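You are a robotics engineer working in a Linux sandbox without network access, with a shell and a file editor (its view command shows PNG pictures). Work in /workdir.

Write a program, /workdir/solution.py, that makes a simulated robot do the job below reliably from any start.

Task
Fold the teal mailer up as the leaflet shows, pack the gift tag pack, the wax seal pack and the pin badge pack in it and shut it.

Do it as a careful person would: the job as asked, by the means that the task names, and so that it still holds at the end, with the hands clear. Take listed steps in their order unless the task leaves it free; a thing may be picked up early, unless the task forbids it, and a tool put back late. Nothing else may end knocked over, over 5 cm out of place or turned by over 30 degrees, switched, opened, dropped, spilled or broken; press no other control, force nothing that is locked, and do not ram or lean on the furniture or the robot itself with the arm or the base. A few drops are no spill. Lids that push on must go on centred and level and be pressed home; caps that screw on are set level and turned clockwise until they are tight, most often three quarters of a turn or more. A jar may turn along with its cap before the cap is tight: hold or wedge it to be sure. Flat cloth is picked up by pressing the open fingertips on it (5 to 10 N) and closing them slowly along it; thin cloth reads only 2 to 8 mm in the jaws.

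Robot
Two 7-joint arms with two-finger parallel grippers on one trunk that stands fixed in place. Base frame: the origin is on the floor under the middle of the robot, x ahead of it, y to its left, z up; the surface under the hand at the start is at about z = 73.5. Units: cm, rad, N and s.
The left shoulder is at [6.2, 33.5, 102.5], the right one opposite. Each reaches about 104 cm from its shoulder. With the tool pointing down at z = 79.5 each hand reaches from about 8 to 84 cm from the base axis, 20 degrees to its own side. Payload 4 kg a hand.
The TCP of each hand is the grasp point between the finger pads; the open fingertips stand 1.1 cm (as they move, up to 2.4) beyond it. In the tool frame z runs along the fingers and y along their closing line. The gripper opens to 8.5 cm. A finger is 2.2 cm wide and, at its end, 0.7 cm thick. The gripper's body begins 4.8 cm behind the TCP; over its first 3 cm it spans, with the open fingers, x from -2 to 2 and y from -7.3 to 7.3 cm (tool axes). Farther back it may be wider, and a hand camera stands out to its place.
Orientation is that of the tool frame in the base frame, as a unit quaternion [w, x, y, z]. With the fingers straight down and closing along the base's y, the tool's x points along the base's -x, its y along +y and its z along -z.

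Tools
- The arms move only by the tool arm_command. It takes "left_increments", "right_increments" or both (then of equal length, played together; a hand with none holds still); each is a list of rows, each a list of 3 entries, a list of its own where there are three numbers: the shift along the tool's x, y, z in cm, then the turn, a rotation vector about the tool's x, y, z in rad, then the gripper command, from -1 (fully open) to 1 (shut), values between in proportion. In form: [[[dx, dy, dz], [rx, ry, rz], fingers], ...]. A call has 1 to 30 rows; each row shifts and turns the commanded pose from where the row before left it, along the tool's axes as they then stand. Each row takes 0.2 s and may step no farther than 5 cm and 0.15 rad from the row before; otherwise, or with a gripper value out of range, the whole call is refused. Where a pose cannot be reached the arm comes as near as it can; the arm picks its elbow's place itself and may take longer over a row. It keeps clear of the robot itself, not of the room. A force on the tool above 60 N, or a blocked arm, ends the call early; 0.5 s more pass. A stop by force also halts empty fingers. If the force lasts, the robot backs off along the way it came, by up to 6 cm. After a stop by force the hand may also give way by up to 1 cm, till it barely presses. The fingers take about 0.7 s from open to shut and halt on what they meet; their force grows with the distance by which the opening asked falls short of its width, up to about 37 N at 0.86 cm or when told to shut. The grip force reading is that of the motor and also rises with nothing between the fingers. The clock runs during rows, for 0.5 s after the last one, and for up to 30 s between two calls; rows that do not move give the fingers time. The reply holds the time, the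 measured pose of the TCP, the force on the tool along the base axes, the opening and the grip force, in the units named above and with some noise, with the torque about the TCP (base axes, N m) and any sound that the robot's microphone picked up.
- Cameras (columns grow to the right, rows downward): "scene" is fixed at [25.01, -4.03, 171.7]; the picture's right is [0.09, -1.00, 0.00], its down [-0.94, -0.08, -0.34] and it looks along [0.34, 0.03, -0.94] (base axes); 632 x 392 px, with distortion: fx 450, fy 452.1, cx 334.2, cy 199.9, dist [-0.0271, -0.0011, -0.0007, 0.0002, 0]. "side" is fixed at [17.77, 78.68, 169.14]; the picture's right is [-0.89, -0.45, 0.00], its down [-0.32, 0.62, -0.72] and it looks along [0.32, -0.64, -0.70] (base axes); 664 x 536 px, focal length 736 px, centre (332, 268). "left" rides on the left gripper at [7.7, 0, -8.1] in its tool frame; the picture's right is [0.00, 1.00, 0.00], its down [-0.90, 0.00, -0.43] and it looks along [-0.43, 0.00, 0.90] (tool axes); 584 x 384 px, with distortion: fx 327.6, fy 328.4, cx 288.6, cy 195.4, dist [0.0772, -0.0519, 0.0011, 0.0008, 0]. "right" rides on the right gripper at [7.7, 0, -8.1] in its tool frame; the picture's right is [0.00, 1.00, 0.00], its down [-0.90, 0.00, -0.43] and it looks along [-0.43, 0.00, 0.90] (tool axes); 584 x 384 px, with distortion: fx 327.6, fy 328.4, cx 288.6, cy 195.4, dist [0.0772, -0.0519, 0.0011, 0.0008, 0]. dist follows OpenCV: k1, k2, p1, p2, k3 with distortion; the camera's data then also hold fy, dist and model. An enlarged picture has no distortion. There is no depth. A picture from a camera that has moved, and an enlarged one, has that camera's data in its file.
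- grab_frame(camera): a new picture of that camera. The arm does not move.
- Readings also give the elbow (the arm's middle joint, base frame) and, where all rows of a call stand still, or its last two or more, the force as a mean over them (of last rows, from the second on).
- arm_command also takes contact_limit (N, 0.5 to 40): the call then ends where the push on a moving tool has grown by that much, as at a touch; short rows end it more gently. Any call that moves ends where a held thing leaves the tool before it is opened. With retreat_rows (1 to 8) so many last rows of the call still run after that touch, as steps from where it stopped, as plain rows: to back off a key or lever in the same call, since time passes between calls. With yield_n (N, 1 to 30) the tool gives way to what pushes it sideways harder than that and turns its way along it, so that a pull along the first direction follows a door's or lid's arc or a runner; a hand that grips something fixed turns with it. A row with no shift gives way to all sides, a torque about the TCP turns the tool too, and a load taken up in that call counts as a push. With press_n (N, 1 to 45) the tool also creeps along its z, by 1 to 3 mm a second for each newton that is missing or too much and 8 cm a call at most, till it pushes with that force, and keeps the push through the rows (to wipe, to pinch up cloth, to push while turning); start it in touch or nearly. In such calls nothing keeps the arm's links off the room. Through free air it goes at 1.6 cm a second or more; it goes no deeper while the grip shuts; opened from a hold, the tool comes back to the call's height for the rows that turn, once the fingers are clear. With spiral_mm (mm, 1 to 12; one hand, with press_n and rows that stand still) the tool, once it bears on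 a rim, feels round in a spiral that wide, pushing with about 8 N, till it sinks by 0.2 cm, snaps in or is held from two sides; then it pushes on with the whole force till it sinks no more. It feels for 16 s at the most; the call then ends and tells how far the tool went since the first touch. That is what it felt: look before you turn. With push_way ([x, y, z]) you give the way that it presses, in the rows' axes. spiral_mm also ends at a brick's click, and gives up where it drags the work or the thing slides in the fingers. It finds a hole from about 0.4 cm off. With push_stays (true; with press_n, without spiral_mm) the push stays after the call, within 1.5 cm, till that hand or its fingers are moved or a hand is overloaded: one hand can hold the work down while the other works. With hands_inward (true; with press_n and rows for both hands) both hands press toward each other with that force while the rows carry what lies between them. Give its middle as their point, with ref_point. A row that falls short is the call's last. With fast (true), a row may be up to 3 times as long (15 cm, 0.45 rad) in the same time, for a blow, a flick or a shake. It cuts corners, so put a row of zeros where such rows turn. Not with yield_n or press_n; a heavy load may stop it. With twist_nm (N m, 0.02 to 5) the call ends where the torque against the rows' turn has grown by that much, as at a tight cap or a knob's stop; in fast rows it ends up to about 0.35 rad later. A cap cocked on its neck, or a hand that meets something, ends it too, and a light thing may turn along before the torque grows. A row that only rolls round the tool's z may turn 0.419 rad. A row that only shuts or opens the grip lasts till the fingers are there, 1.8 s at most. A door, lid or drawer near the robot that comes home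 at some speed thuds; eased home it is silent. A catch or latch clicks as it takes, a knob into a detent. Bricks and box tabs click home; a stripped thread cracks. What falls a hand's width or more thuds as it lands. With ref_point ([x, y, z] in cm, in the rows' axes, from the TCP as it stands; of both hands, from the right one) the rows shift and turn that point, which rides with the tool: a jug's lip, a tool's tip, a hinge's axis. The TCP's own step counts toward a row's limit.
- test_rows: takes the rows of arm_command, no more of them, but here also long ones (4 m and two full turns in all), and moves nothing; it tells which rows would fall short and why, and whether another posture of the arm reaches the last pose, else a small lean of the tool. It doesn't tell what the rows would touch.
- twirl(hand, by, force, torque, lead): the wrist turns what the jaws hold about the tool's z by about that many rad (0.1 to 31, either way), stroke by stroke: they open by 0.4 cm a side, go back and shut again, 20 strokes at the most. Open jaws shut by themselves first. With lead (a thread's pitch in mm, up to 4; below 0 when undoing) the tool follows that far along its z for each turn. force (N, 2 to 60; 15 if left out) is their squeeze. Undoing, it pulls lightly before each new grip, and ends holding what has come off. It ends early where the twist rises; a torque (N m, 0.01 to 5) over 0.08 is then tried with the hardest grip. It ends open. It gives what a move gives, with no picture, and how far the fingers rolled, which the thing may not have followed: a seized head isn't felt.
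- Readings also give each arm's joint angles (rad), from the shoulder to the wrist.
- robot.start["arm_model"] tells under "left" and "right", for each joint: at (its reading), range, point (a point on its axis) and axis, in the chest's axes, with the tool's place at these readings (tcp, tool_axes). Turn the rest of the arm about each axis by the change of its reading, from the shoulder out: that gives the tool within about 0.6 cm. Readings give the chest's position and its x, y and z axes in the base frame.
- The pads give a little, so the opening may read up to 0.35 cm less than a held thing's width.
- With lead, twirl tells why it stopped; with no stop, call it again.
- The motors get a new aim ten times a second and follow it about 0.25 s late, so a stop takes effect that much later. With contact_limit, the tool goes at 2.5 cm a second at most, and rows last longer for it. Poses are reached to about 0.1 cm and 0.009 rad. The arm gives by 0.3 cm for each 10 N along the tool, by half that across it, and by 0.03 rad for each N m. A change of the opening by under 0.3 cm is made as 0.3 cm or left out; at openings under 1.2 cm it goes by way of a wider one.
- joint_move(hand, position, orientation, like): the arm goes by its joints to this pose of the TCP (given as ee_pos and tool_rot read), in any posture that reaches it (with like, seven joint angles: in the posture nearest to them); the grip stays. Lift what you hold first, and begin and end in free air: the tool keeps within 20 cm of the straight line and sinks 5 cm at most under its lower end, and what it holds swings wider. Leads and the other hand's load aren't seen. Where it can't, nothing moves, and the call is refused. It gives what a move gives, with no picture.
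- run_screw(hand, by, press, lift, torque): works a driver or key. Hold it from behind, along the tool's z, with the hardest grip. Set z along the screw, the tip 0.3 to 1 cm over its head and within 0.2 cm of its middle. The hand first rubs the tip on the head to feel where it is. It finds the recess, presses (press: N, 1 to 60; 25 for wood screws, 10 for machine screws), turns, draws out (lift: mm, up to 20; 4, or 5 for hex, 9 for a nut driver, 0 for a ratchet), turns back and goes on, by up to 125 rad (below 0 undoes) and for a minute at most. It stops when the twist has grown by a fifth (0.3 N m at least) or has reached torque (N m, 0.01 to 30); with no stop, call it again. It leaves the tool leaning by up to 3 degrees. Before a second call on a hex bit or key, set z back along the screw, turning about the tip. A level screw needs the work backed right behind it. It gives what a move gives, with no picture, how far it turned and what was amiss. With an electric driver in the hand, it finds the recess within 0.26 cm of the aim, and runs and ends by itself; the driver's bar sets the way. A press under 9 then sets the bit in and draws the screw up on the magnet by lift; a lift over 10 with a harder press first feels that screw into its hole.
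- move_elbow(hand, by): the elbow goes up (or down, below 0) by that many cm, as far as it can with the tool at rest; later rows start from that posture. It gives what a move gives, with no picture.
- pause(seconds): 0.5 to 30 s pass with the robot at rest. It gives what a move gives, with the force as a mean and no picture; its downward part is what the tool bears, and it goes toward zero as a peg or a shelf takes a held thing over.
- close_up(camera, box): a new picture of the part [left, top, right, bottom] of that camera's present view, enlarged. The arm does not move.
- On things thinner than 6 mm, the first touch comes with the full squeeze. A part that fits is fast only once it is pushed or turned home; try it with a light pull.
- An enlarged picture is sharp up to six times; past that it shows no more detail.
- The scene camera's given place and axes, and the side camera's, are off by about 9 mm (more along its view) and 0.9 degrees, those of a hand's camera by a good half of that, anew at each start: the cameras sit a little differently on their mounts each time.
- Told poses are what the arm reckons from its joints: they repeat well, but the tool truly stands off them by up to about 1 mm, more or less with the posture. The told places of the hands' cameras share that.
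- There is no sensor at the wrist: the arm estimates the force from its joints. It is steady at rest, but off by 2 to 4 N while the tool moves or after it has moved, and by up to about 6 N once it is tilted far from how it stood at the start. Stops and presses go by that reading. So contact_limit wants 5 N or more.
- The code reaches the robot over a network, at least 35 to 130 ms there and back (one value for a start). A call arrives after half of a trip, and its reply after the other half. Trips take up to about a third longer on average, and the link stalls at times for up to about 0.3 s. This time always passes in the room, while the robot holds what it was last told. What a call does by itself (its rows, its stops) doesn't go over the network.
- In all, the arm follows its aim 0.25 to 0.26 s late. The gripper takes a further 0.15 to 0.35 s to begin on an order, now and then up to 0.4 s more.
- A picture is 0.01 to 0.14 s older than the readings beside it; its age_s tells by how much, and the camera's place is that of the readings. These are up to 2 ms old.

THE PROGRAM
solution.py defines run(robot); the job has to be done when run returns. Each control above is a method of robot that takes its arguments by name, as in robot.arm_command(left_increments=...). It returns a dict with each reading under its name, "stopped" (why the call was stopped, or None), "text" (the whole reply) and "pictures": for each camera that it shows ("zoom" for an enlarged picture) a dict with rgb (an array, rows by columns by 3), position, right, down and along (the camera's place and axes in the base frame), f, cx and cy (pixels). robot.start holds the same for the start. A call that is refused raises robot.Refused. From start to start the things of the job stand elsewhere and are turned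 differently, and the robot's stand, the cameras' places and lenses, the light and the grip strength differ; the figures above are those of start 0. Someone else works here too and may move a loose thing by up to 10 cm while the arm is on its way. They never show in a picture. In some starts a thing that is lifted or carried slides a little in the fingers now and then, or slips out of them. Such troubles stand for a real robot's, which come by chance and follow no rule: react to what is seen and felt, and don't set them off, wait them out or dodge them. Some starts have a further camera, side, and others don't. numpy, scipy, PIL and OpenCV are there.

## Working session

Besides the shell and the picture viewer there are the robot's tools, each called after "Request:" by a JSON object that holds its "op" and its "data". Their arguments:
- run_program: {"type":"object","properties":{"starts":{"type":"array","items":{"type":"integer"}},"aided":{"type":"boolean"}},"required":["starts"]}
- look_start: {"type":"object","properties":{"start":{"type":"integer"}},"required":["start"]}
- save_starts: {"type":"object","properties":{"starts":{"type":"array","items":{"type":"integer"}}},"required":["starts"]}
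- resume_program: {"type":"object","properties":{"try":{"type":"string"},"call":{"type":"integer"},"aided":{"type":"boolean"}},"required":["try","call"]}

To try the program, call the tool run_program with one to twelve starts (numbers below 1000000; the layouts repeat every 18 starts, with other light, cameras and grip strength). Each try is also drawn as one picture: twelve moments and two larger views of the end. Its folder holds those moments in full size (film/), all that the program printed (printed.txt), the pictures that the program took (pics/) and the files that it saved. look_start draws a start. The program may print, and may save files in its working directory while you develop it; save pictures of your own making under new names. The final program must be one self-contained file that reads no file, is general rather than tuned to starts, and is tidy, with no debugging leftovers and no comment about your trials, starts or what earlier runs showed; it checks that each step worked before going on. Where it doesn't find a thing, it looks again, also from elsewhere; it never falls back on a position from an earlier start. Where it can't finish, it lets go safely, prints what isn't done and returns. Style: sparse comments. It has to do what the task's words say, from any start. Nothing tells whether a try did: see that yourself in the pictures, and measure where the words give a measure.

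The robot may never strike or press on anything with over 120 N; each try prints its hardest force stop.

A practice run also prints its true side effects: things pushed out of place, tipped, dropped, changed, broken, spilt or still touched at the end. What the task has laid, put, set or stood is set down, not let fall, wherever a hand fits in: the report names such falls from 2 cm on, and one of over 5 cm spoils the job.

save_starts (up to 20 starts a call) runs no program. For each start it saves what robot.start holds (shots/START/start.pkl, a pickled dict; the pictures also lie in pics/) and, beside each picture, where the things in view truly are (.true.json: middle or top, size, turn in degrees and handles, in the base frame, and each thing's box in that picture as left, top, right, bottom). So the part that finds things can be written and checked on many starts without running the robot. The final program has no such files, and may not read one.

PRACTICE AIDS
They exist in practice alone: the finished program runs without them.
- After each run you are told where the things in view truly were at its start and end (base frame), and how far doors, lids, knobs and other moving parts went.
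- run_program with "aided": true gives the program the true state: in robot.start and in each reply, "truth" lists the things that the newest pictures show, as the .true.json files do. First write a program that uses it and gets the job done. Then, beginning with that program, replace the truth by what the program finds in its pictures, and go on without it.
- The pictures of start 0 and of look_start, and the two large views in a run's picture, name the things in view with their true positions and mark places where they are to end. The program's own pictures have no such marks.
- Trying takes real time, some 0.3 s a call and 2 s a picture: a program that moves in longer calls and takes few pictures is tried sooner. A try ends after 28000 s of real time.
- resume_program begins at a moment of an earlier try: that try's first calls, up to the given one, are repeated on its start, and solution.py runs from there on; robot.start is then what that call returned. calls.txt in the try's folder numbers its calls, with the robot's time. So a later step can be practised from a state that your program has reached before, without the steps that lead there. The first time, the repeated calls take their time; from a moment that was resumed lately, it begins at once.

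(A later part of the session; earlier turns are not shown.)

Request:
{"op": "run_program", "data": {"starts": [47,49,50,52,53,36,38,40,44,51]}}

```text
start 47: the program ran to its end; ended at 452 s after 282 calls; force stops 0; side effects: none; picture: runs/025_start47/film.png
truly, at the start (base frame, cm): teal mailer middle [56.9, -0.4, 73.6], turned -96.0 degrees; gift tag pack middle [60.1, 29.7, 74.3], turned 119.0 degrees; teal mailer inside top [57.3, -0.4, 73.8], turned -96.0 degrees; wax seal pack middle [78.6, -29.1, 74.3], turned 44.0 degrees; pin badge pack middle [78.5, -20.5, 74.3], turned 12.0 degrees; teal mailer left front ear middle [49.3, 12.1, 73.6], turned to -0.0 degrees (shut 90.0, open 0.0); teal mailer left wall top middle [58.6, 15.5, 73.6], turned to 0.0 degrees (shut 90.0, open 0.0); teal mailer left outer wall middle [58.2, 12.0, 73.6], turned to -0.0 degrees (shut 90.0, open 0.0); teal mailer left inner wall middle [59.0, 18.9, 73.6], turned to 0.0 degrees (shut 90.0, open 0.0); teal mailer right inner wall middle [54.8, -19.7, 73.6], turned to 0.0 degrees (shut 90.0, open 0.0); teal mailer right wall top middle [55.2, -16.3, 73.6], turned to 0.0 degrees (shut 90.0, open 0.0); teal mailer front wall middle [47.9, 0.6, 73.6], turned to 0.0 degrees (shut 90.0, open 0.0); teal mailer right outer wall middle [55.5, -12.8, 73.6], turned to -0.0 degrees (shut 90.0, open 0.0); teal mailer left back ear middle [67.0, 10.2, 73.6], turned to 0.0 degrees (shut 90.0, open 0.0); teal mailer right front ear middle [46.8, -11.0, 73.6], turned to -0.0 degrees (shut 90.0, open 0.0); teal mailer right back ear middle [64.5, -12.9, 73.6], turned to 0.0 degrees (shut 90.0, open 0.0)
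truly, at the end (base frame, cm): teal mailer middle [50.2, -0.9, 73.6], turned -89.0 degrees; gift tag pack middle [50.9, -0.8, 74.6], turned 0.0 degrees; teal mailer inside top [50.6, -0.9, 73.8], turned -89.0 degrees; wax seal pack middle [50.5, -1.3, 76.2], turned -179.0 degrees; pin badge pack middle [50.6, -1.3, 77.8], turned 1.0 degrees; teal mailer left wall top middle [50.0, 8.1, 80.0], turned to 80.2 degrees (shut 90.0, open 0.0); teal mailer right wall top middle [50.3, -9.9, 80.0], turned to 80.9 degrees (shut 90.0, open 0.0); teal mailer left outer wall middle [50.0, 8.5, 76.8], turned to 89.6 degrees (shut 90.0, open 0.0); teal mailer right outer wall middle [50.3, -10.2, 76.8], turned to 89.6 degrees (shut 90.0, open 0.0); teal mailer right front ear middle [47.0, -10.0, 76.7], turned to 89.5 degrees (shut 90.0, open 0.0); teal mailer left inner wall middle [50.0, 7.7, 77.0], turned to 99.1 degrees (shut 90.0, open 0.0); teal mailer right inner wall middle [50.3, -9.5, 77.0], turned to 98.4 degrees (shut 90.0, open 0.0); teal mailer left front ear middle [46.7, 8.1, 76.7], turned to 89.5 degrees (shut 90.0, open 0.0); teal mailer left lid wing middle [50.1, 7.2, 77.4], turned to 91.5 degrees (shut 90.0, open 0.0); teal mailer right lid wing middle [50.3, -8.6, 77.4], turned to 102.7 degrees (shut 90.0, open 0.0); teal mailer left back ear middle [53.3, 8.2, 76.6], turned to 89.5 degrees (shut 90.0, open 0.0)
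truly, parts that move: teal mailer left front ear turns from 90 (shut) to 0 (open) degrees: -0 at the start, -41.9 to 172 on the way, 89.5 at the end; teal mailer left wall top turns from 90 (shut) to 0 (open) degrees: 0 at the start, 0 to 99.5 on the way, 80.2 at the end; teal mailer left outer wall turns from 90 (shut) to 0 (open) degrees: -0 at the start, -9.1 to 90.5 on the way, 89.6 at the end; teal mailer left inner wall turns from 90 (shut) to 0 (open) degrees: 0 at the start, 0 to 100.3 on the way, 99.1 at the end; teal mailer right inner wall turns from 90 (shut) to 0 (open) degrees: 0 at the start, 0 to 104.3 on the way, 98.4 at the end; teal mailer right wall top turns from 90 (shut) to 0 (open) degrees: 0 at the start, -0.5 to 98.8 on the way, 80.9 at the end; teal mailer front wall turns from 90 (shut) to 0 (open) degrees: 0 at the start, 0 to 154 on the way, 89.2 at the end; teal mailer right outer wall turns from 90 (shut) to 0 (open) degrees: -0 at the start, -0.1 to 91.1 on the way, 89.6 at the end

start 49: the program ran to its end; ended at 491 s after 330 calls; force stops 0; side effects: none; picture: runs/025_start49/film.png
truly, at the start (base frame, cm): teal mailer middle [60.4, 0.7, 73.6], turned -80.0 degrees; gift tag pack middle [55.2, 29.5, 74.3], turned 107.0 degrees; teal mailer inside top [60.8, 0.8, 73.8], turned -80.0 degrees; wax seal pack middle [53.8, -25.8, 74.3], turned 43.0 degrees; pin badge pack middle [83.4, -14.3, 74.3], turned 178.0 degrees; teal mailer left inner wall middle [57.1, 19.9, 73.6], turned to 0.0 degrees (shut 90.0, open 0.0); teal mailer right front ear middle [53.5, -12.2, 73.6], turned to -0.0 degrees (shut 90.0, open 0.0); teal mailer left wall top middle [57.7, 16.5, 73.6], turned to 0.0 degrees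 (shut 90.0, open 0.0); teal mailer left front ear middle [49.6, 10.7, 73.6], turned to -0.0 degrees (shut 90.0, open 0.0); teal mailer right inner wall middle [63.6, -18.4, 73.6], turned to 0.0 degrees (shut 90.0, open 0.0); teal mailer left outer wall middle [58.3, 13.0, 73.6], turned to -0.0 degrees (shut 90.0, open 0.0); teal mailer right wall top middle [63.0, -15.1, 73.6], turned to 0.0 degrees (shut 90.0, open 0.0); teal mailer right outer wall middle [62.5, -11.6, 73.6], turned to -0.0 degrees (shut 90.0, open 0.0); teal mailer front wall middle [51.5, -0.8, 73.6], turned to 0.0 degrees (shut 90.0, open 0.0); teal mailer left back ear middle [67.2, 13.7, 73.6], turned to 0.0 degrees (shut 90.0, open 0.0); folded white t-shirt middle [62.1, -45.9, 78.7], turned -90.0 degrees
truly, at the end (base frame, cm): teal mailer middle [52.7, 0.2, 73.6], turned -90.0 degrees; gift tag pack middle [53.1, 0.5, 74.6], turned 1.0 degrees; teal mailer inside top [53.1, 0.2, 73.8], turned -90.0 degrees; wax seal pack middle [52.8, 0.0, 76.2], turned -180.0 degrees; pin badge pack middle [52.8, 0.0, 77.8], turned -179.0 degrees; teal mailer right wall top middle [52.8, -8.9, 80.0], turned to 80.6 degrees (shut 90.0, open 0.0); teal mailer left wall top middle [52.6, 9.2, 80.1], turned to 69.6 degrees (shut 90.0, open 0.0); teal mailer right outer wall middle [52.8, -9.2, 76.8], turned to 89.6 degrees (shut 90.0, open 0.0); teal mailer left outer wall middle [52.6, 9.5, 76.8], turned to 89.7 degrees (shut 90.0, open 0.0); teal mailer right front ear middle [49.4, -8.9, 76.7], turned to 89.5 degrees (shut 90.0, open 0.0); teal mailer right inner wall middle [52.8, -8.5, 77.0], turned to 98.6 degrees (shut 90.0, open 0.0); teal mailer left front ear middle [49.3, 9.1, 76.7], turned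 to 89.5 degrees (shut 90.0, open 0.0); teal mailer left inner wall middle [52.6, 8.7, 77.1], turned to 106.9 degrees (shut 90.0, open 0.0); teal mailer left lid wing middle [52.7, 8.3, 77.4], turned to 91.8 degrees (shut 90.0, open 0.0); teal mailer right lid wing middle [52.8, -7.5, 77.5], turned to 102.7 degrees (shut 90.0, open 0.0); teal mailer right back ear middle [56.0, -8.8, 76.6], turned to 89.5 degrees (shut 90.0, open 0.0)
truly, parts that move: teal mailer left inner wall turns from 90 (shut) to 0 (open) degrees: 0 at the start, 0 to 110.1 on the way, 106.9 at the end; teal mailer right front ear turns from 90 (shut) to 0 (open) degrees: -0 at the start, -45.3 to 172 on the way, 89.5 at the end; teal mailer left wall top turns from 90 (shut) to 0 (open) degrees: 0 at the start, 0 to 99.6 on the way, 69.6 at the end; teal mailer left front ear turns from 90 (shut) to 0 (open) degrees: -0 at the start, -45.3 to 172 on the way, 89.5 at the end; teal mailer right inner wall turns from 90 (shut) to 0 (open) degrees: 0 at the start, 0 to 110.4 on the way, 98.6 at the end; teal mailer left outer wall turns from 90 (shut) to 0 (open) degrees: -0 at the start, -11 to 90.4 on the way, 89.7 at the end; teal mailer right wall top turns from 90 (shut) to 0 (open) degrees: 0 at the start, -0.5 to 99.4 on the way, 80.6 at the end; teal mailer right outer wall turns from 90 (shut) to 0 (open) degrees: -0 at the start, -0.1 to 90.7 on the way, 89.6 at the end

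start 50: the program ran to its end; ended at 484 s after 311 calls; force stops 0; side effects: none; picture: runs/025_start50/film.png
truly, at the start (base frame, cm): teal mailer middle [52.2, 2.9, 73.6], turned -110.0 degrees; gift tag pack middle [47.0, 29.5, 74.3], turned 125.0 degrees; teal mailer inside top [52.6, 2.8, 73.8], turned -110.0 degrees; wax seal pack middle [51.2, -28.1, 74.3], turned 59.0 degrees; pin badge pack middle [76.4, -22.1, 74.3], turned -52.0 degrees; teal mailer right inner wall middle [45.5, -15.3, 73.6], turned to 0.0 degrees (shut 90.0, open 0.0); teal mailer right back ear middle [56.6, -11.1, 73.6], turned to 0.0 degrees (shut 90.0, open 0.0); teal mailer right wall top middle [46.7, -12.1, 73.6], turned to 0.0 degrees (shut 90.0, open 0.0); folded white t-shirt middle [57.1, -45.9, 78.7], turned -90.0 degrees; teal mailer right outer wall middle [47.9, -8.8, 73.6], turned to -0.0 degrees (shut 90.0, open 0.0); teal mailer right lid wing middle [65.5, -13.2, 73.6], turned to 0.0 degrees (shut 90.0, open 0.0); folded white t-shirt middle [57.7, -46.5, 76.6], turned -89.0 degrees; folded white t-shirt middle [58.0, -46.1, 74.5], turned -91.0 degrees; teal mailer left front ear middle [47.9, 16.9, 73.6], turned to -0.0 degrees (shut 90.0, open 0.0); teal mailer front wall middle [43.8, 6.1, 73.6], turned to 0.0 degrees (shut 90.0, open 0.0); teal mailer left outer wall middle [56.6, 14.7, 73.6], turned to -0.0 degrees (shut 90.0, open 0.0)
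truly, at the end (base frame, cm): teal mailer middle [49.9, 2.2, 73.6], turned -89.0 degrees; gift tag pack middle [50.1, 2.4, 74.6], turned 2.0 degrees; teal mailer inside top [50.3, 2.2, 73.8], turned -89.0 degrees; wax seal pack middle [50.4, 2.2, 76.2], turned -178.0 degrees; pin badge pack middle [50.2, 2.1, 77.8], turned 2.0 degrees; teal mailer right wall top middle [50.1, -6.8, 80.0], turned to 79.7 degrees (shut 90.0, open 0.0); teal mailer left wall top middle [49.6, 11.2, 80.0], turned to 81.3 degrees (shut 90.0, open 0.0); teal mailer right outer wall middle [50.1, -7.2, 76.8], turned to 89.6 degrees (shut 90.0, open 0.0); teal mailer left outer wall middle [49.6, 11.5, 76.8], turned to 89.6 degrees (shut 90.0, open 0.0); teal mailer right front ear middle [46.8, -6.9, 76.7], turned to 89.5 degrees (shut 90.0, open 0.0); teal mailer right inner wall middle [50.1, -6.5, 77.0], turned to 99.5 degrees (shut 90.0, open 0.0); teal mailer left front ear middle [46.3, 11.1, 76.7], turned to 89.5 degrees (shut 90.0, open 0.0); teal mailer left inner wall middle [49.6, 10.8, 77.0], turned to 98.0 degrees (shut 90.0, open 0.0); teal mailer left lid wing middle [49.7, 10.3, 77.4], turned to 91.0 degrees (shut 90.0, open 0.0); teal mailer right lid wing middle [50.1, -5.5, 77.4], turned to 102.6 degrees (shut 90.0, open 0.0); teal mailer right back ear middle [53.3, -6.7, 76.6], turned to 89.5 degrees (shut 90.0, open 0.0)
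truly, parts that move: teal mailer right inner wall turns from 90 (shut) to 0 (open) degrees: 0 at the start, 0 to 100.8 on the way, 99.5 at the end; teal mailer right back ear turns from 90 (shut) to 0 (open) degrees: 0 at the start, -32.9 to 170.3 on the way, 89.5 at the end; teal mailer right wall top turns from 90 (shut) to 0 (open) degrees: 0 at the start, -0.3 to 99 on the way, 79.7 at the end; teal mailer right outer wall turns from 90 (shut) to 0 (open) degrees: -0 at the start, -0.1 to 90.9 on the way, 89.6 at the end; teal mailer right lid wing turns from 90 (shut) to 0 (open) degrees: 0 at the start, 0 to 172 on the way, 102.6 at the end; teal mailer left front ear turns from 90 (shut) to 0 (open) degrees: -0 at the start, -45.1 to 172 on the way, 89.5 at the end; teal mailer front wall turns from 90 (shut) to 0 (open) degrees: 0 at the start, 0 to 153.9 on the way, 89.3 at the end; teal mailer left outer wall turns from 90 (shut) to 0 (open) degrees: -0 at the start, -9.3 to 90.4 on the way, 89.6 at the end

start 52: the program ran to its end; ended at 274 s after 230 calls; force stops 0; side effects: order tags on the floor; picture: runs/025_start52/film.png
truly, at the start (base frame, cm): teal mailer middle [60.3, 3.7, 73.6], turned -105.0 degrees; gift tag pack middle [52.2, 28.1, 74.3], turned -34.0 degrees; teal mailer inside top [60.7, 3.6, 73.8], turned -105.0 degrees; wax seal pack middle [58.0, -24.5, 74.3], turned -32.0 degrees; pin badge pack middle [66.9, -24.4, 74.3], turned 88.0 degrees; teal mailer left front ear middle [54.7, 17.2, 73.6], turned to -0.0 degrees (shut 90.0, open 0.0); teal mailer front wall middle [51.6, 6.0, 73.6], turned to 0.0 degrees (shut 90.0, open 0.0); teal mailer left outer wall middle [63.5, 15.8, 73.6], turned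 to -0.0 degrees (shut 90.0, open 0.0); teal mailer left wall top middle [64.4, 19.2, 73.6], turned to 0.0 degrees (shut 90.0, open 0.0); teal mailer left inner wall middle [65.3, 22.5, 73.6], turned to 0.0 degrees (shut 90.0, open 0.0); teal mailer right inner wall middle [55.4, -15.1, 73.6], turned to 0.0 degrees (shut 90.0, open 0.0); teal mailer left back ear middle [71.9, 12.7, 73.6], turned to 0.0 degrees (shut 90.0, open 0.0); teal mailer right wall top middle [56.3, -11.8, 73.6], turned to 0.0 degrees (shut 90.0, open 0.0); teal mailer right front ear middle [48.7, -5.3, 73.6], turned to -0.0 degrees (shut 90.0, open 0.0); teal mailer right outer wall middle [57.1, -8.4, 73.6], turned to -0.0 degrees (shut 90.0, open 0.0); teal mailer back wall middle [69.1, 1.4, 73.6], turned to -0.0 degrees (shut 90.0, open 0.0)
truly, at the end (base frame, cm): teal mailer middle [50.8, 3.6, 73.7], turned -91.0 degrees; gift tag pack middle [28.9, 23.6, 2.6], turned 9.0 degrees; teal mailer inside top [51.2, 3.6, 73.8], turned -91.0 degrees; wax seal pack middle [57.9, -25.0, 74.3], turned 0.0 degrees; pin badge pack middle [66.9, -24.4, 74.3], turned 88.0 degrees; teal mailer left inner wall middle [51.1, 23.1, 73.7], turned to -0.1 degrees (shut 90.0, open 0.0); teal mailer right inner wall middle [50.4, -15.8, 73.7], turned to 0.0 degrees (shut 90.0, open 0.0); teal mailer left wall top middle [51.0, 19.6, 73.7], turned to 0.2 degrees (shut 90.0, open 0.0); teal mailer right wall top middle [50.5, -12.3, 73.7], turned to 0.3 degrees (shut 90.0, open 0.0); teal mailer left outer wall middle [51.0, 16.1, 73.7], turned to -0.0 degrees (shut 90.0, open 0.0); teal mailer right outer wall middle [50.6, -8.9, 73.7], turned to 0.0 degrees (shut 90.0, open 0.0); teal mailer right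 back ear middle [59.5, -8.1, 73.7], turned to 0.0 degrees (shut 90.0, open 0.0); teal mailer left back ear middle [59.9, 15.1, 73.7], turned to 0.0 degrees (shut 90.0, open 0.0); teal mailer left front ear middle [42.1, 15.4, 73.7], turned to 0.0 degrees (shut 90.0, open 0.0); teal mailer right front ear middle [41.7, -7.8, 73.7], turned to 0.0 degrees (shut 90.0, open 0.0); teal mailer right lid wing middle [68.6, -7.2, 73.7], turned to 0.0 degrees (shut 90.0, open 0.0)
truly, parts that move: teal mailer left front ear turns from 90 (shut) to 0 (open) degrees: -0 at the start, -0 to -0 on the way, 0 at the end; teal mailer front wall turns from 90 (shut) to 0 (open) degrees: 0 at the start, 0 to 0 on the way, 0 at the end; teal mailer left outer wall turns from 90 (shut) to 0 (open) degrees: -0 at the start, -0 to -0 on the way, -0 at the end; teal mailer left wall top turns from 90 (shut) to 0 (open) degrees: 0 at the start, 0 to 0.2 on the way, 0.2 at the end; teal mailer left inner wall turns from 90 (shut) to 0 (open) degrees: 0 at the start, -0.1 to 0 on the way, -0.1 at the end; teal mailer right inner wall turns from 90 (shut) to 0 (open) degrees: 0 at the start, 0 to 0 on the way, 0 at the end; teal mailer left back ear turns from 90 (shut) to 0 (open) degrees: 0 at the start, 0 to 0 on the way, 0 at the end; teal mailer right wall top turns from 90 (shut) to 0 (open) degrees: 0 at the start, 0 to 0.3 on the way, 0.3 at the end

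start 53: the program ran to its end; ended at 470 s after 289 calls; force stops 0; side effects: none; picture: runs/025_start53/film.png
truly, at the start (base frame, cm): teal mailer middle [60.8, -1.9, 73.6], turned -57.0 degrees; gift tag pack middle [66.5, 23.6, 74.3], turned 128.0 degrees; teal mailer inside top [61.2, -1.7, 73.8], turned -57.0 degrees; wax seal pack middle [53.6, -34.7, 74.3], turned -9.0 degrees; pin badge pack middle [78.0, -31.6, 74.3], turned 47.0 degrees; teal mailer left outer wall middle [54.1, 8.6, 73.6], turned to -0.0 degrees (shut 90.0, open 0.0); teal mailer left wall top middle [52.2, 11.5, 73.6], turned to 0.0 degrees (shut 90.0, open 0.0); teal mailer left inner wall middle [50.4, 14.4, 73.6], turned to 0.0 degrees (shut 90.0, open 0.0); teal mailer left back ear middle [62.1, 12.7, 73.6], turned to 0.0 degrees (shut 90.0, open 0.0); teal mailer left front ear middle [47.1, 3.1, 73.6], turned to -0.0 degrees (shut 90.0, open 0.0); folded white t-shirt middle [62.1, -50.9, 78.7], turned -90.0 degrees; teal mailer back wall middle [68.5, 2.9, 73.6], turned to -0.0 degrees (shut 90.0, open 0.0); teal mailer front wall middle [53.2, -6.8, 73.6], turned to 0.0 degrees (shut 90.0, open 0.0); teal mailer left lid wing middle [70.4, 16.6, 73.6], turned to 0.0 degrees (shut 90.0, open 0.0); folded white t-shirt middle [62.7, -51.5, 76.6], turned -89.0 degrees; folded white t-shirt middle [63.0, -51.0, 74.5], turned -91.0 degrees
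truly, at the end (base frame, cm): teal mailer middle [53.1, -2.8, 73.6], turned -88.0 degrees; gift tag pack middle [54.0, -2.4, 74.6], turned 1.0 degrees; teal mailer inside top [53.5, -2.8, 73.8], turned -88.0 degrees; wax seal pack middle [53.9, -2.9, 76.2], turned 1.0 degrees; pin badge pack middle [54.2, -2.9, 77.8], turned -178.0 degrees; teal mailer right wall top middle [53.4, -11.8, 80.0], turned to 80.0 degrees (shut 90.0, open 0.0); teal mailer left wall top middle [52.9, 6.2, 80.0], turned to 80.1 degrees (shut 90.0, open 0.0); teal mailer right outer wall middle [53.4, -12.1, 76.8], turned to 89.6 degrees (shut 90.0, open 0.0); teal mailer left outer wall middle [52.9, 6.5, 76.8], turned to 89.6 degrees (shut 90.0, open 0.0); teal mailer right front ear middle [50.0, -11.9, 76.7], turned to 89.5 degrees (shut 90.0, open 0.0); teal mailer right inner wall middle [53.4, -11.4, 77.0], turned to 99.3 degrees (shut 90.0, open 0.0); teal mailer left front ear middle [49.6, 6.1, 76.7], turned to 89.5 degrees (shut 90.0, open 0.0); teal mailer left inner wall middle [52.9, 5.8, 77.0], turned to 99.2 degrees (shut 90.0, open 0.0); teal mailer right lid wing middle [53.4, -10.5, 77.4], turned to 102.8 degrees (shut 90.0, open 0.0); teal mailer left lid wing middle [52.9, 5.3, 77.4], turned to 91.6 degrees (shut 90.0, open 0.0); teal mailer right back ear middle [56.6, -11.7, 76.6], turned to 89.5 degrees (shut 90.0, open 0.0)
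truly, parts that move: teal mailer left outer wall turns from 90 (shut) to 0 (open) degrees: -0 at the start, -9.2 to 90.4 on the way, 89.6 at the end; teal mailer left wall top turns from 90 (shut) to 0 (open) degrees: 0 at the start, 0 to 98.7 on the way, 80.1 at the end; teal mailer left inner wall turns from 90 (shut) to 0 (open) degrees: 0 at the start, 0 to 110.8 on the way, 99.2 at the end; teal mailer left back ear turns from 90 (shut) to 0 (open) degrees: 0 at the start, -30.9 to 168.3 on the way, 89.5 at the end; teal mailer left front ear turns from 90 (shut) to 0 (open) degrees: -0 at the start, -36.6 to 172 on the way, 89.5 at the end; teal mailer back wall turns from 90 (shut) to 0 (open) degrees: -0 at the start, -0 to 150.3 on the way, 91.2 at the end; teal mailer front wall turns from 90 (shut) to 0 (open) degrees: 0 at the start, 0 to 152.8 on the way, 89.2 at the end; teal mailer left lid wing turns from 90 (shut) to 0 (open) degrees: 0 at the start, -0.4 to 172 on the way, 91.6 at the end

start 36: the program ran to its end; ended at 484 s after 294 calls; force stops 0; side effects: none; picture: runs/025_start36/film.png
truly, at the start (base frame, cm): teal mailer middle [56.6, -6.4, 73.6], turned -92.0 degrees; gift tag pack middle [48.7, 21.3, 74.3], turned 104.0 degrees; teal mailer inside top [57.0, -6.5, 73.8], turned -92.0 degrees; wax seal pack middle [52.8, -34.2, 74.3], turned -104.0 degrees; pin badge pack middle [69.5, -28.7, 74.3], turned -68.0 degrees; folded white t-shirt middle [57.1, -50.9, 78.7], turned -90.0 degrees; folded white t-shirt middle [57.7, -51.5, 76.6], turned -89.0 degrees; folded white t-shirt middle [58.0, -51.0, 74.5], turned -91.0 degrees; teal mailer left inner wall middle [57.3, 13.0, 73.6], turned to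 0.0 degrees (shut 90.0, open 0.0); teal mailer left wall top middle [57.2, 9.5, 73.6], turned to 0.0 degrees (shut 90.0, open 0.0); teal mailer right inner wall middle [55.9, -25.8, 73.6], turned to 0.0 degrees (shut 90.0, open 0.0); teal mailer left outer wall middle [57.0, 6.1, 73.6], turned to -0.0 degrees (shut 90.0, open 0.0); teal mailer left front ear middle [48.1, 5.5, 73.6], turned to -0.0 degrees (shut 90.0, open 0.0); teal mailer right wall top middle [56.1, -22.4, 73.6], turned to 0.0 degrees (shut 90.0, open 0.0); purple tray middle [78.5, -47.0, 74.5], turned -90.0 degrees; teal mailer left back ear middle [65.9, 4.9, 73.6], turned to 0.0 degrees (shut 90.0, open 0.0)
truly, at the end (base frame, cm): teal mailer middle [50.0, -6.9, 73.6], turned -89.0 degrees; gift tag pack middle [50.6, -6.4, 74.6], turned 1.0 degrees; teal mailer inside top [50.4, -6.8, 73.8], turned -89.0 degrees; wax seal pack middle [50.6, -6.9, 76.2], turned 2.0 degrees; pin badge pack middle [50.6, -7.0, 77.8], turned 1.0 degrees; teal mailer right wall top middle [50.2, -15.9, 80.0], turned to 80.2 degrees (shut 90.0, open 0.0); teal mailer left wall top middle [49.9, 2.2, 80.0], turned to 80.0 degrees (shut 90.0, open 0.0); teal mailer right outer wall middle [50.2, -16.2, 76.8], turned to 89.6 degrees (shut 90.0, open 0.0); teal mailer right front ear middle [46.9, -15.9, 76.7], turned to 89.5 degrees (shut 90.0, open 0.0); teal mailer right inner wall middle [50.2, -15.5, 77.0], turned to 99.1 degrees (shut 90.0, open 0.0); teal mailer left outer wall middle [49.9, 2.5, 76.8], turned to 89.6 degrees (shut 90.0, open 0.0); teal mailer right lid wing middle [50.2, -14.5, 77.4], turned to 102.8 degrees (shut 90.0, open 0.0); teal mailer left front ear middle [46.5, 2.1, 76.7], turned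 to 89.5 degrees (shut 90.0, open 0.0); teal mailer left inner wall middle [49.9, 1.8, 77.0], turned to 99.3 degrees (shut 90.0, open 0.0); teal mailer left lid wing middle [49.9, 1.3, 77.4], turned to 91.0 degrees (shut 90.0, open 0.0); teal mailer right back ear middle [53.4, -15.8, 76.6], turned to 89.5 degrees (shut 90.0, open 0.0)
truly, parts that move: teal mailer left inner wall turns from 90 (shut) to 0 (open) degrees: 0 at the start, 0 to 110.3 on the way, 99.3 at the end; teal mailer left wall top turns from 90 (shut) to 0 (open) degrees: 0 at the start, 0 to 99 on the way, 80 at the end; teal mailer right inner wall turns from 90 (shut) to 0 (open) degrees: 0 at the start, 0 to 107.7 on the way, 99.1 at the end; teal mailer left outer wall turns from 90 (shut) to 0 (open) degrees: -0 at the start, -9.3 to 90.4 on the way, 89.6 at the end; teal mailer left front ear turns from 90 (shut) to 0 (open) degrees: -0 at the start, -41.8 to 172 on the way, 89.5 at the end; teal mailer right wall top turns from 90 (shut) to 0 (open) degrees: 0 at the start, -4.6 to 99.4 on the way, 80.2 at the end; teal mailer left back ear turns from 90 (shut) to 0 (open) degrees: 0 at the start, -27.5 to 169.3 on the way, 89.5 at the end; teal mailer right outer wall turns from 90 (shut) to 0 (open) degrees: -0 at the start, -2.2 to 91 on the way, 89.6 at the end

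start 38: the program ran to its end; ended at 528 s after 341 calls; force stops 0; side effects: none; picture: runs/025_start38/film.png
truly, at the start (base frame, cm): teal mailer middle [56.8, -8.2, 73.6], turned -55.0 degrees; gift tag pack middle [49.2, 17.7, 74.3], turned 3.0 degrees; teal mailer inside top [57.1, -7.9, 73.8], turned -55.0 degrees; wax seal pack middle [65.0, -34.2, 74.3], turned -38.0 degrees; pin badge pack middle [75.6, -33.6, 74.3], turned 96.0 degrees; folded white t-shirt middle [57.1, -55.9, 78.7], turned -90.0 degrees; teal mailer right front ear middle [56.1, -22.8, 73.6], turned to -0.0 degrees (shut 90.0, open 0.0); folded white t-shirt middle [57.7, -56.5, 76.6], turned -89.0 degrees; teal mailer left inner wall middle [45.7, 7.8, 73.6], turned to 0.0 degrees (shut 90.0, open 0.0); teal mailer left wall top middle [47.7, 4.9, 73.6], turned to 0.0 degrees (shut 90.0, open 0.0); folded white t-shirt middle [58.0, -56.0, 74.5], turned -91.0 degrees; teal mailer left outer wall middle [49.7, 2.1, 73.6], turned to -0.0 degrees (shut 90.0, open 0.0); teal mailer right inner wall middle [67.9, -24.1, 73.6], turned to 0.0 degrees (shut 90.0, open 0.0); teal mailer right wall top middle [65.9, -21.3, 73.6], turned to 0.0 degrees (shut 90.0, open 0.0); teal mailer right outer wall middle [63.9, -18.4, 73.6], turned to -0.0 degrees (shut 90.0, open 0.0); teal mailer left back ear middle [57.5, 6.5, 73.6], turned to 0.0 degrees (shut 90.0, open 0.0)
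truly, at the end (base frame, cm): teal mailer middle [50.2, -8.6, 73.6], turned -90.0 degrees; gift tag pack middle [50.8, -8.3, 74.6], turned 0.0 degrees; teal mailer inside top [50.6, -8.6, 73.8], turned -90.0 degrees; wax seal pack middle [50.9, -8.9, 76.2], turned 1.0 degrees; pin badge pack middle [50.9, -8.8, 77.8], turned -179.0 degrees; teal mailer right wall top middle [50.2, -17.6, 80.0], turned to 79.9 degrees (shut 90.0, open 0.0); teal mailer left wall top middle [50.2, 0.4, 80.0], turned to 80.3 degrees (shut 90.0, open 0.0); teal mailer right outer wall middle [50.2, -18.0, 76.8], turned to 89.6 degrees (shut 90.0, open 0.0); teal mailer left outer wall middle [50.2, 0.7, 76.8], turned to 89.6 degrees (shut 90.0, open 0.0); teal mailer right front ear middle [46.9, -17.6, 76.7], turned to 89.5 degrees (shut 90.0, open 0.0); teal mailer right inner wall middle [50.2, -17.2, 77.0], turned to 99.3 degrees (shut 90.0, open 0.0); teal mailer left lid wing middle [50.2, -0.5, 77.5], turned to 91.7 degrees (shut 90.0, open 0.0); teal mailer left inner wall middle [50.2, 0.0, 77.0], turned to 99.0 degrees (shut 90.0, open 0.0); teal mailer left front ear middle [46.9, 0.4, 76.7], turned to 89.5 degrees (shut 90.0, open 0.0); teal mailer right lid wing middle [50.2, -16.3, 77.5], turned to 102.7 degrees (shut 90.0, open 0.0); teal mailer left back ear middle [53.4, 0.4, 76.6], turned to 89.5 degrees (shut 90.0, open 0.0)
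truly, parts that move: teal mailer right front ear turns from 90 (shut) to 0 (open) degrees: -0 at the start, -35.1 to 172 on the way, 89.5 at the end; teal mailer left inner wall turns from 90 (shut) to 0 (open) degrees: 0 at the start, 0 to 108 on the way, 99 at the end; teal mailer left wall top turns from 90 (shut) to 0 (open) degrees: 0 at the start, 0 to 99.7 on the way, 80.3 at the end; teal mailer left outer wall turns from 90 (shut) to 0 (open) degrees: -0 at the start, -11.8 to 90.4 on the way, 89.6 at the end; teal mailer right inner wall turns from 90 (shut) to 0 (open) degrees: 0 at the start, 0 to 109.7 on the way, 99.3 at the end; teal mailer right wall top turns from 90 (shut) to 0 (open) degrees: 0 at the start, -0.2 to 97.9 on the way, 79.9 at the end; teal mailer right outer wall turns from 90 (shut) to 0 (open) degrees: -0 at the start, -0.1 to 91.1 on the way, 89.6 at the end; teal mailer left back ear turns from 90 (shut) to 0 (open) degrees: 0 at the start, -30.8 to 169.9 on the way, 89.5 at the end

start 40: the program ran to its end; ended at 449 s after 269 calls; force stops 0; side effects: none; picture: runs/025_start40/film.png
truly, at the start (base frame, cm): teal mailer middle [56.6, 4.8, 73.6], turned -106.0 degrees; gift tag pack middle [64.3, 37.3, 74.3], turned 115.0 degrees; teal mailer inside top [57.0, 4.7, 73.8], turned -106.0 degrees; wax seal pack middle [63.1, -18.0, 74.3], turned 123.0 degrees; pin badge pack middle [87.7, -16.4, 74.3], turned 68.0 degrees; teal mailer left front ear middle [51.3, 18.5, 73.6], turned to -0.0 degrees (shut 90.0, open 0.0); teal mailer left wall top middle [61.1, 20.2, 73.6], turned to 0.0 degrees (shut 90.0, open 0.0); teal mailer left outer wall middle [60.1, 16.8, 73.6], turned to -0.0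 degrees (shut 90.0, open 0.0); teal mailer left inner wall middle [62.0, 23.5, 73.6], turned to 0.0 degrees (shut 90.0, open 0.0); teal mailer front wall middle [48.0, 7.3, 73.6], turned to 0.0 degrees (shut 90.0, open 0.0); teal mailer right inner wall middle [51.2, -13.8, 73.6], turned to 0.0 degrees (shut 90.0, open 0.0); teal mailer left back ear middle [68.4, 13.5, 73.6], turned to 0.0 degrees (shut 90.0, open 0.0); teal mailer right wall top middle [52.1, -10.5, 73.6], turned to 0.0 degrees (shut 90.0, open 0.0); teal mailer right front ear middle [44.8, -3.9, 73.6], turned to -0.0 degrees (shut 90.0, open 0.0); teal mailer right outer wall middle [53.1, -7.2, 73.6], turned to -0.0 degrees (shut 90.0, open 0.0); teal mailer back wall middle [65.3, 2.3, 73.6], turned to -0.0 degrees (shut 90.0, open 0.0)
truly, at the end (base frame, cm): teal mailer middle [52.9, 7.9, 73.6], turned -90.0 degrees; gift tag pack middle [53.6, 8.0, 74.6], turned -1.0 degrees; teal mailer inside top [53.3, 7.9, 73.8], turned -90.0 degrees; wax seal pack middle [53.4, 7.7, 76.2], turned 180.0 degrees; pin badge pack middle [53.5, 7.8, 77.8], turned 180.0 degrees; teal mailer left wall top middle [53.0, 17.0, 80.0], turned to 80.8 degrees (shut 90.0, open 0.0); teal mailer right wall top middle [52.8, -1.1, 80.0], turned to 80.5 degrees (shut 90.0, open 0.0); teal mailer left outer wall middle [53.0, 17.3, 76.8], turned to 89.6 degrees (shut 90.0, open 0.0); teal mailer left front ear middle [49.6, 17.0, 76.7], turned to 89.5 degrees (shut 90.0, open 0.0); teal mailer right outer wall middle [52.8, -1.4, 76.8], turned to 89.6 degrees (shut 90.0, open 0.0); teal mailer left inner wall middle [53.0, 16.6, 77.0], turned to 98.4 degrees (shut 90.0, open 0.0); teal mailer left lid wing middle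 [53.0, 16.1, 77.4], turned to 91.7 degrees (shut 90.0, open 0.0); teal mailer right front ear middle [49.5, -1.1, 76.7], turned to 89.5 degrees (shut 90.0, open 0.0); teal mailer right inner wall middle [52.8, -0.7, 77.0], turned to 98.7 degrees (shut 90.0, open 0.0); teal mailer left back ear middle [56.2, 16.9, 76.6], turned to 89.5 degrees (shut 90.0, open 0.0); teal mailer right lid wing middle [52.9, 0.2, 77.4], turned to 102.7 degrees (shut 90.0, open 0.0)
truly, parts that move: teal mailer left front ear turns from 90 (shut) to 0 (open) degrees: -0 at the start, -41 to 172 on the way, 89.5 at the end; teal mailer left wall top turns from 90 (shut) to 0 (open) degrees: 0 at the start, 0 to 99.2 on the way, 80.8 at the end; teal mailer left outer wall turns from 90 (shut) to 0 (open) degrees: -0 at the start, -10.8 to 90.5 on the way, 89.6 at the end; teal mailer left inner wall turns from 90 (shut) to 0 (open) degrees: 0 at the start, 0 to 108.5 on the way, 98.4 at the end; teal mailer front wall turns from 90 (shut) to 0 (open) degrees: 0 at the start, 0 to 153.8 on the way, 89.2 at the end; teal mailer right inner wall turns from 90 (shut) to 0 (open) degrees: 0 at the start, 0 to 98.9 on the way, 98.7 at the end; teal mailer left back ear turns from 90 (shut) to 0 (open) degrees: 0 at the start, -39.4 to 170.3 on the way, 89.5 at the end; teal mailer right wall top turns from 90 (shut) to 0 (open) degrees: 0 at the start, -0.6 to 98.3 on the way, 80.5 at the end

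start 44: the program ran to its end; ended at 432 s after 281 calls; force stops 0; side effects: none; picture: runs/025_start44/film.png
truly, at the start (base frame, cm): teal mailer middle [45.2, -2.8, 73.6], turned -85.0 degrees; gift tag pack middle [40.5, 25.2, 74.3], turned -15.0 degrees; teal mailer inside top [45.6, -2.7, 73.8], turned -85.0 degrees; wax seal pack middle [61.8, -23.1, 74.3], turned 89.0 degrees; pin badge pack middle [73.5, -19.3, 74.3], turned 100.0 degrees; teal mailer right inner wall middle [47.0, -22.1, 73.6], turned to 0.0 degrees (shut 90.0, open 0.0); teal mailer right wall top middle [46.7, -18.7, 73.6], turned to 0.0 degrees (shut 90.0, open 0.0); teal mailer left wall top middle [43.8, 13.2, 73.6], turned to 0.0 degrees (shut 90.0, open 0.0); teal mailer right outer wall middle [46.3, -15.2, 73.6], turned to -0.0 degrees (shut 90.0, open 0.0); teal mailer left outer wall middle [44.1, 9.7, 73.6], turned to -0.0 degrees (shut 90.0, open 0.0); teal mailer left inner wall middle [43.5, 16.6, 73.6], turned to 0.0 degrees (shut 90.0, open 0.0); teal mailer right back ear middle [55.2, -13.5, 73.6], turned to 0.0 degrees (shut 90.0, open 0.0); teal mailer left back ear middle [53.1, 9.6, 73.6], turned to 0.0 degrees (shut 90.0, open 0.0); folded white t-shirt middle [52.1, -45.9, 78.7], turned -90.0 degrees; teal mailer left front ear middle [35.3, 8.0, 73.6], turned to -0.0 degrees (shut 90.0, open 0.0); teal mailer right front ear middle [37.4, -15.1, 73.6], turned to -0.0 degrees (shut 90.0, open 0.0)
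truly, at the end (base frame, cm): teal mailer middle [46.8, -1.9, 73.6], turned -92.0 degrees; gift tag pack middle [47.3, -1.7, 74.6], turned -2.0 degrees; teal mailer inside top [47.2, -1.9, 73.8], turned -92.0 degrees; wax seal pack middle [47.6, -2.0, 76.2], turned 178.0 degrees; pin badge pack middle [47.6, -1.9, 77.8], turned 178.0 degrees; teal mailer right wall top middle [46.6, -10.9, 80.0], turned to 80.3 degrees (shut 90.0, open 0.0); teal mailer left wall top middle [47.1, 7.2, 80.0], turned to 80.7 degrees (shut 90.0, open 0.0); teal mailer right outer wall middle [46.6, -11.2, 76.8], turned to 89.6 degrees (shut 90.0, open 0.0); teal mailer left outer wall middle [47.1, 7.5, 76.8], turned to 89.6 degrees (shut 90.0, open 0.0); teal mailer right front ear middle [43.3, -10.8, 76.7], turned to 89.5 degrees (shut 90.0, open 0.0); teal mailer right inner wall middle [46.6, -10.5, 77.0], turned to 98.9 degrees (shut 90.0, open 0.0); teal mailer left front ear middle [43.8, 7.2, 76.7], turned to 89.5 degrees (shut 90.0, open 0.0); teal mailer left lid wing middle [47.1, 6.3, 77.4], turned to 90.3 degrees (shut 90.0, open 0.0); teal mailer left inner wall middle [47.1, 6.8, 77.0], turned to 98.5 degrees (shut 90.0, open 0.0); teal mailer right lid wing middle [46.7, -9.5, 77.5], turned to 102.8 degrees (shut 90.0, open 0.0); teal mailer right back ear middle [49.8, -11.0, 76.6], turned to 89.5 degrees (shut 90.0, open 0.0)
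truly, parts that move: teal mailer right inner wall turns from 90 (shut) to 0 (open) degrees: 0 at the start, 0 to 100.7 on the way, 98.9 at the end; teal mailer right wall top turns from 90 (shut) to 0 (open) degrees: 0 at the start, -0.5 to 98.9 on the way, 80.3 at the end; teal mailer left wall top turns from 90 (shut) to 0 (open) degrees: 0 at the start, 0 to 98.5 on the way, 80.7 at the end; teal mailer right outer wall turns from 90 (shut) to 0 (open) degrees: -0 at the start, -0.2 to 91.2 on the way, 89.6 at the end; teal mailer left outer wall turns from 90 (shut) to 0 (open) degrees: -0 at the start, -11.3 to 90.4 on the way, 89.6 at the end; teal mailer left inner wall turns from 90 (shut) to 0 (open) degrees: 0 at the start, 0 to 110.1 on the way, 98.5 at the end; teal mailer right back ear turns from 90 (shut) to 0 (open) degrees: 0 at the start, -32.2 to 170.9 on the way, 89.5 at the end; teal mailer left back ear turns from 90 (shut) to 0 (open) degrees: 0 at the start, -32.2 to 169.4 on the way, 89.5 at the end

start 51: the program ran to its end; ended at 474 s after 294 calls; force stops 0; side effects: none; picture: runs/025_start51/film.png
truly, at the start (base frame, cm): teal mailer middle [45.5, -1.9, 73.6], turned -93.0 degrees; gift tag pack middle [47.4, 29.0, 74.3], turned 88.0 degrees; teal mailer inside top [45.9, -1.9, 73.8], turned -93.0 degrees; wax seal pack middle [75.8, -17.1, 74.3], turned -59.0 degrees; pin badge pack middle [56.3, -23.8, 74.3], turned -46.0 degrees; teal mailer left inner wall middle [46.6, 17.5, 73.6], turned to 0.0 degrees (shut 90.0, open 0.0); teal mailer left wall top middle [46.4, 14.1, 73.6], turned to 0.0 degrees (shut 90.0, open 0.0); teal mailer left outer wall middle [46.2, 10.6, 73.6], turned to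 -0.0 degrees (shut 90.0, open 0.0); teal mailer left back ear middle [55.1, 9.2, 73.6], turned to 0.0 degrees (shut 90.0, open 0.0); teal mailer left front ear middle [37.2, 10.2, 73.6], turned to -0.0 degrees (shut 90.0, open 0.0); teal mailer left lid wing middle [64.1, 7.6, 73.6], turned to 0.0 degrees (shut 90.0, open 0.0); teal mailer right wall top middle [44.5, -17.8, 73.6], turned to 0.0 degrees (shut 90.0, open 0.0); teal mailer right outer wall middle [44.7, -14.4, 73.6], turned to -0.0 degrees (shut 90.0, open 0.0); teal mailer right inner wall middle [44.3, -21.3, 73.6], turned to 0.0 degrees (shut 90.0, open 0.0); teal mailer back wall middle [54.5, -2.4, 73.6], turned to -0.0 degrees (shut 90.0, open 0.0); teal mailer right front ear middle [35.9, -13.0, 73.6], turned to -0.0 degrees (shut 90.0, open 0.0)
truly, at the end (base frame, cm): teal mailer middle [47.5, 2.3, 73.6], turned -89.0 degrees; gift tag pack middle [48.0, 2.6, 74.6], turned 2.0 degrees; teal mailer inside top [47.9, 2.3, 73.8], turned -89.0 degrees; wax seal pack middle [47.8, 2.0, 76.2], turned 1.0 degrees; pin badge pack middle [48.0, 2.0, 77.8], turned 2.0 degrees; teal mailer right wall top middle [47.7, -6.7, 80.0], turned to 80.0 degrees (shut 90.0, open 0.0); teal mailer left wall top middle [47.3, 11.3, 80.0], turned to 80.9 degrees (shut 90.0, open 0.0); teal mailer right outer wall middle [47.7, -7.0, 76.8], turned to 89.6 degrees (shut 90.0, open 0.0); teal mailer left outer wall middle [47.3, 11.7, 76.8], turned to 89.6 degrees (shut 90.0, open 0.0); teal mailer left front ear middle [44.0, 11.3, 76.7], turned to 89.5 degrees (shut 90.0, open 0.0); teal mailer right front ear middle [44.4, -6.8, 76.7], turned to 89.5 degrees (shut 90.0, open 0.0); teal mailer right inner wall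 middle [47.7, -6.3, 77.0], turned to 99.3 degrees (shut 90.0, open 0.0); teal mailer left inner wall middle [47.3, 11.0, 77.0], turned to 98.4 degrees (shut 90.0, open 0.0); teal mailer left lid wing middle [47.4, 10.4, 77.4], turned to 91.8 degrees (shut 90.0, open 0.0); teal mailer right lid wing middle [47.7, -5.4, 77.4], turned to 102.8 degrees (shut 90.0, open 0.0); teal mailer right back ear middle [50.9, -6.6, 76.6], turned to 89.5 degrees (shut 90.0, open 0.0)
truly, parts that move: teal mailer left inner wall turns from 90 (shut) to 0 (open) degrees: 0 at the start, 0 to 110.1 on the way, 98.4 at the end; teal mailer left wall top turns from 90 (shut) to 0 (open) degrees: 0 at the start, 0 to 99.1 on the way, 80.9 at the end; teal mailer left outer wall turns from 90 (shut) to 0 (open) degrees: -0 at the start, -12.7 to 90.4 on the way, 89.6 at the end; teal mailer left back ear turns from 90 (shut) to 0 (open) degrees: 0 at the start, -38.3 to 168.9 on the way, 89.5 at the end; teal mailer left front ear turns from 90 (shut) to 0 (open) degrees: -0 at the start, -42.2 to 171.3 on the way, 89.5 at the end; teal mailer left lid wing turns from 90 (shut) to 0 (open) degrees: 0 at the start, -0.8 to 172 on the way, 91.8 at the end; teal mailer right wall top turns from 90 (shut) to 0 (open) degrees: 0 at the start, -0.5 to 98.3 on the way, 80 at the end; teal mailer right outer wall turns from 90 (shut) to 0 (open) degrees: -0 at the start, -0.1 to 91 on the way, 89.6 at the end
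```

```bash
cd /workdir && ./R 025 && cut -c1-200 runs/025_start52/log.txt | head -60
```

```text
## runs/025_start36: The mailer is folded, packed and shut.;
## runs/025_start38: Trouble: no hold of the pack;The mailer is folded, packed and shut.;
## runs/025_start40: The mailer is folded, packed and shut.;
## runs/025_start44: The mailer is folded, packed and shut.;
## runs/025_start47: The mailer is folded, packed and shut.;
## runs/025_start49: The mailer is folded, packed and shut.;
## runs/025_start50: Trouble: stopped in row 6 (left hand): the held thing left the tool; the commanded pose is now the measured on;The mailer is folded, packed and shut.;
## runs/025_start51: Trouble: no room behind the pack;The mailer is folded, packed and shut.;
## runs/025_start52:   #43 slide.drag thud None / ;Trouble: the gift tag pack is not to be found;Trouble: the gift tag pack is not to be found;Trouble: the gift tag pack is not to be found;Trouble: the gift tag pack is not to be found;Trouble: the gift tag pack is not to be found;Not done: making room; the back wall; the front wall; the ear of the front wall on the left; the ear of the ba;
## runs/025_start53: The mailer is folded, packed and shut.;
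== survey  #0 t=0
find #6 t=4 [ 60.    3.7 -14.7] 0.67 err[nan nan nan]
find #11 t=9 [ 60.3   3.7 -14.7] 0.95 err[nan nan nan] [-0.3  0.2  0.1 -0.4 -0.1  0.1] [ 0.1 -0.2  1.2 -0.1  0.2  0.1] [-1.1 -0.1  2.   0.2 -0.1 -0.1]
  spot #11 survey gif [52.1 28.2] 146 
  spot #11 survey wax [ 57.9 -24.4] 148 
  spot #11 survey pin [ 66.9 -24.4] 88 
edge 44.875 stretch (np.float64(-38.0), np.float64(35.75)) goal [50.5   3.66]
== arrange  #11 t=9
  spot #14 approach gif [52.3 28. ] 146 
  #20 park.lower  stopped in row 5 (left hand): the force on the tool changed by as much as was asked; the commanded pose now lies on the row's line, as far along as the tool got / 
look #25 t=35 [ 60.3   3.7 -14.6] 0.00  err[nan nan nan] 
  spot #28 approach wax [ 58.  -24.3] 148 
  #34 park.lower  stopped in row 5 (right hand): the force on the tool changed by as much as was asked; the commanded pose now lies on the row's line, as far along as the tool got / 
look #39 t=53 [ 60.2   3.8 -14.8] 0.00  err[nan nan nan] 
  #43 slide.drag thud None / 
look #49 t=65 [52.1  3.7 -4.5] 0.00  err[nan nan nan] 
look #59 t=76 [50.7  3.7 -1.1] 0.00  err[nan nan nan] 
  spot #62 approach gif None 
  spot #66 hunt gif None 
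  spot #66 hunt gif None 
  spot #71 hunt gif None 
  spot #71 hunt gif None 
  spot #76 hunt gif None 
  spot #76 hunt gif None 
  spot #81 hunt gif None 
  spot #81 hunt gif None 
  spot #86 hunt gif None 
  spot #86 hunt gif None 
Trouble: the gift tag pack is not to be found
look #94 t=113 [50.8  3.6 -0.9] 0.00  err[nan nan nan] 
  spot #97 approach gif None 
  spot #101 hunt gif None 
  spot #101 hunt gif None 
  spot #106 hunt gif None 
  spot #106 hunt gif None 
  spot #111 hunt gif None 
  spot #111 hunt gif None 
  spot #116 hunt gif None 
  spot #116 hunt gif None 
  spot #121 hunt gif None 
  spot #121 hunt gif None 
Trouble: the gift tag pack is not to be found
look #129 t=154 [50.7  3.6 -0.9] 0.00  err[nan nan nan] 
  spot #132 approach gif None 
  spot #136 hunt gif None 
  spot #136 hunt gif None 
  spot #141 hunt gif None 
  spot #141 hunt gif None 
  spot #146 hunt gif None 
  spot #146 hunt gif None 
  spot #151 hunt gif None 
  spot #151 hunt gif None 
  spot #156 hunt gif None 
  spot #156 hunt gif None 
Trouble: the gift tag pack is not to be found
look #164 t=195 [50.7  3.6 -0.9] 0.00  err[nan nan nan] 
  spot #167 approach gif None 
  spot #171 hunt gif None 
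  spot #171 hunt gif None 
  spot #176 hunt gif None 
```

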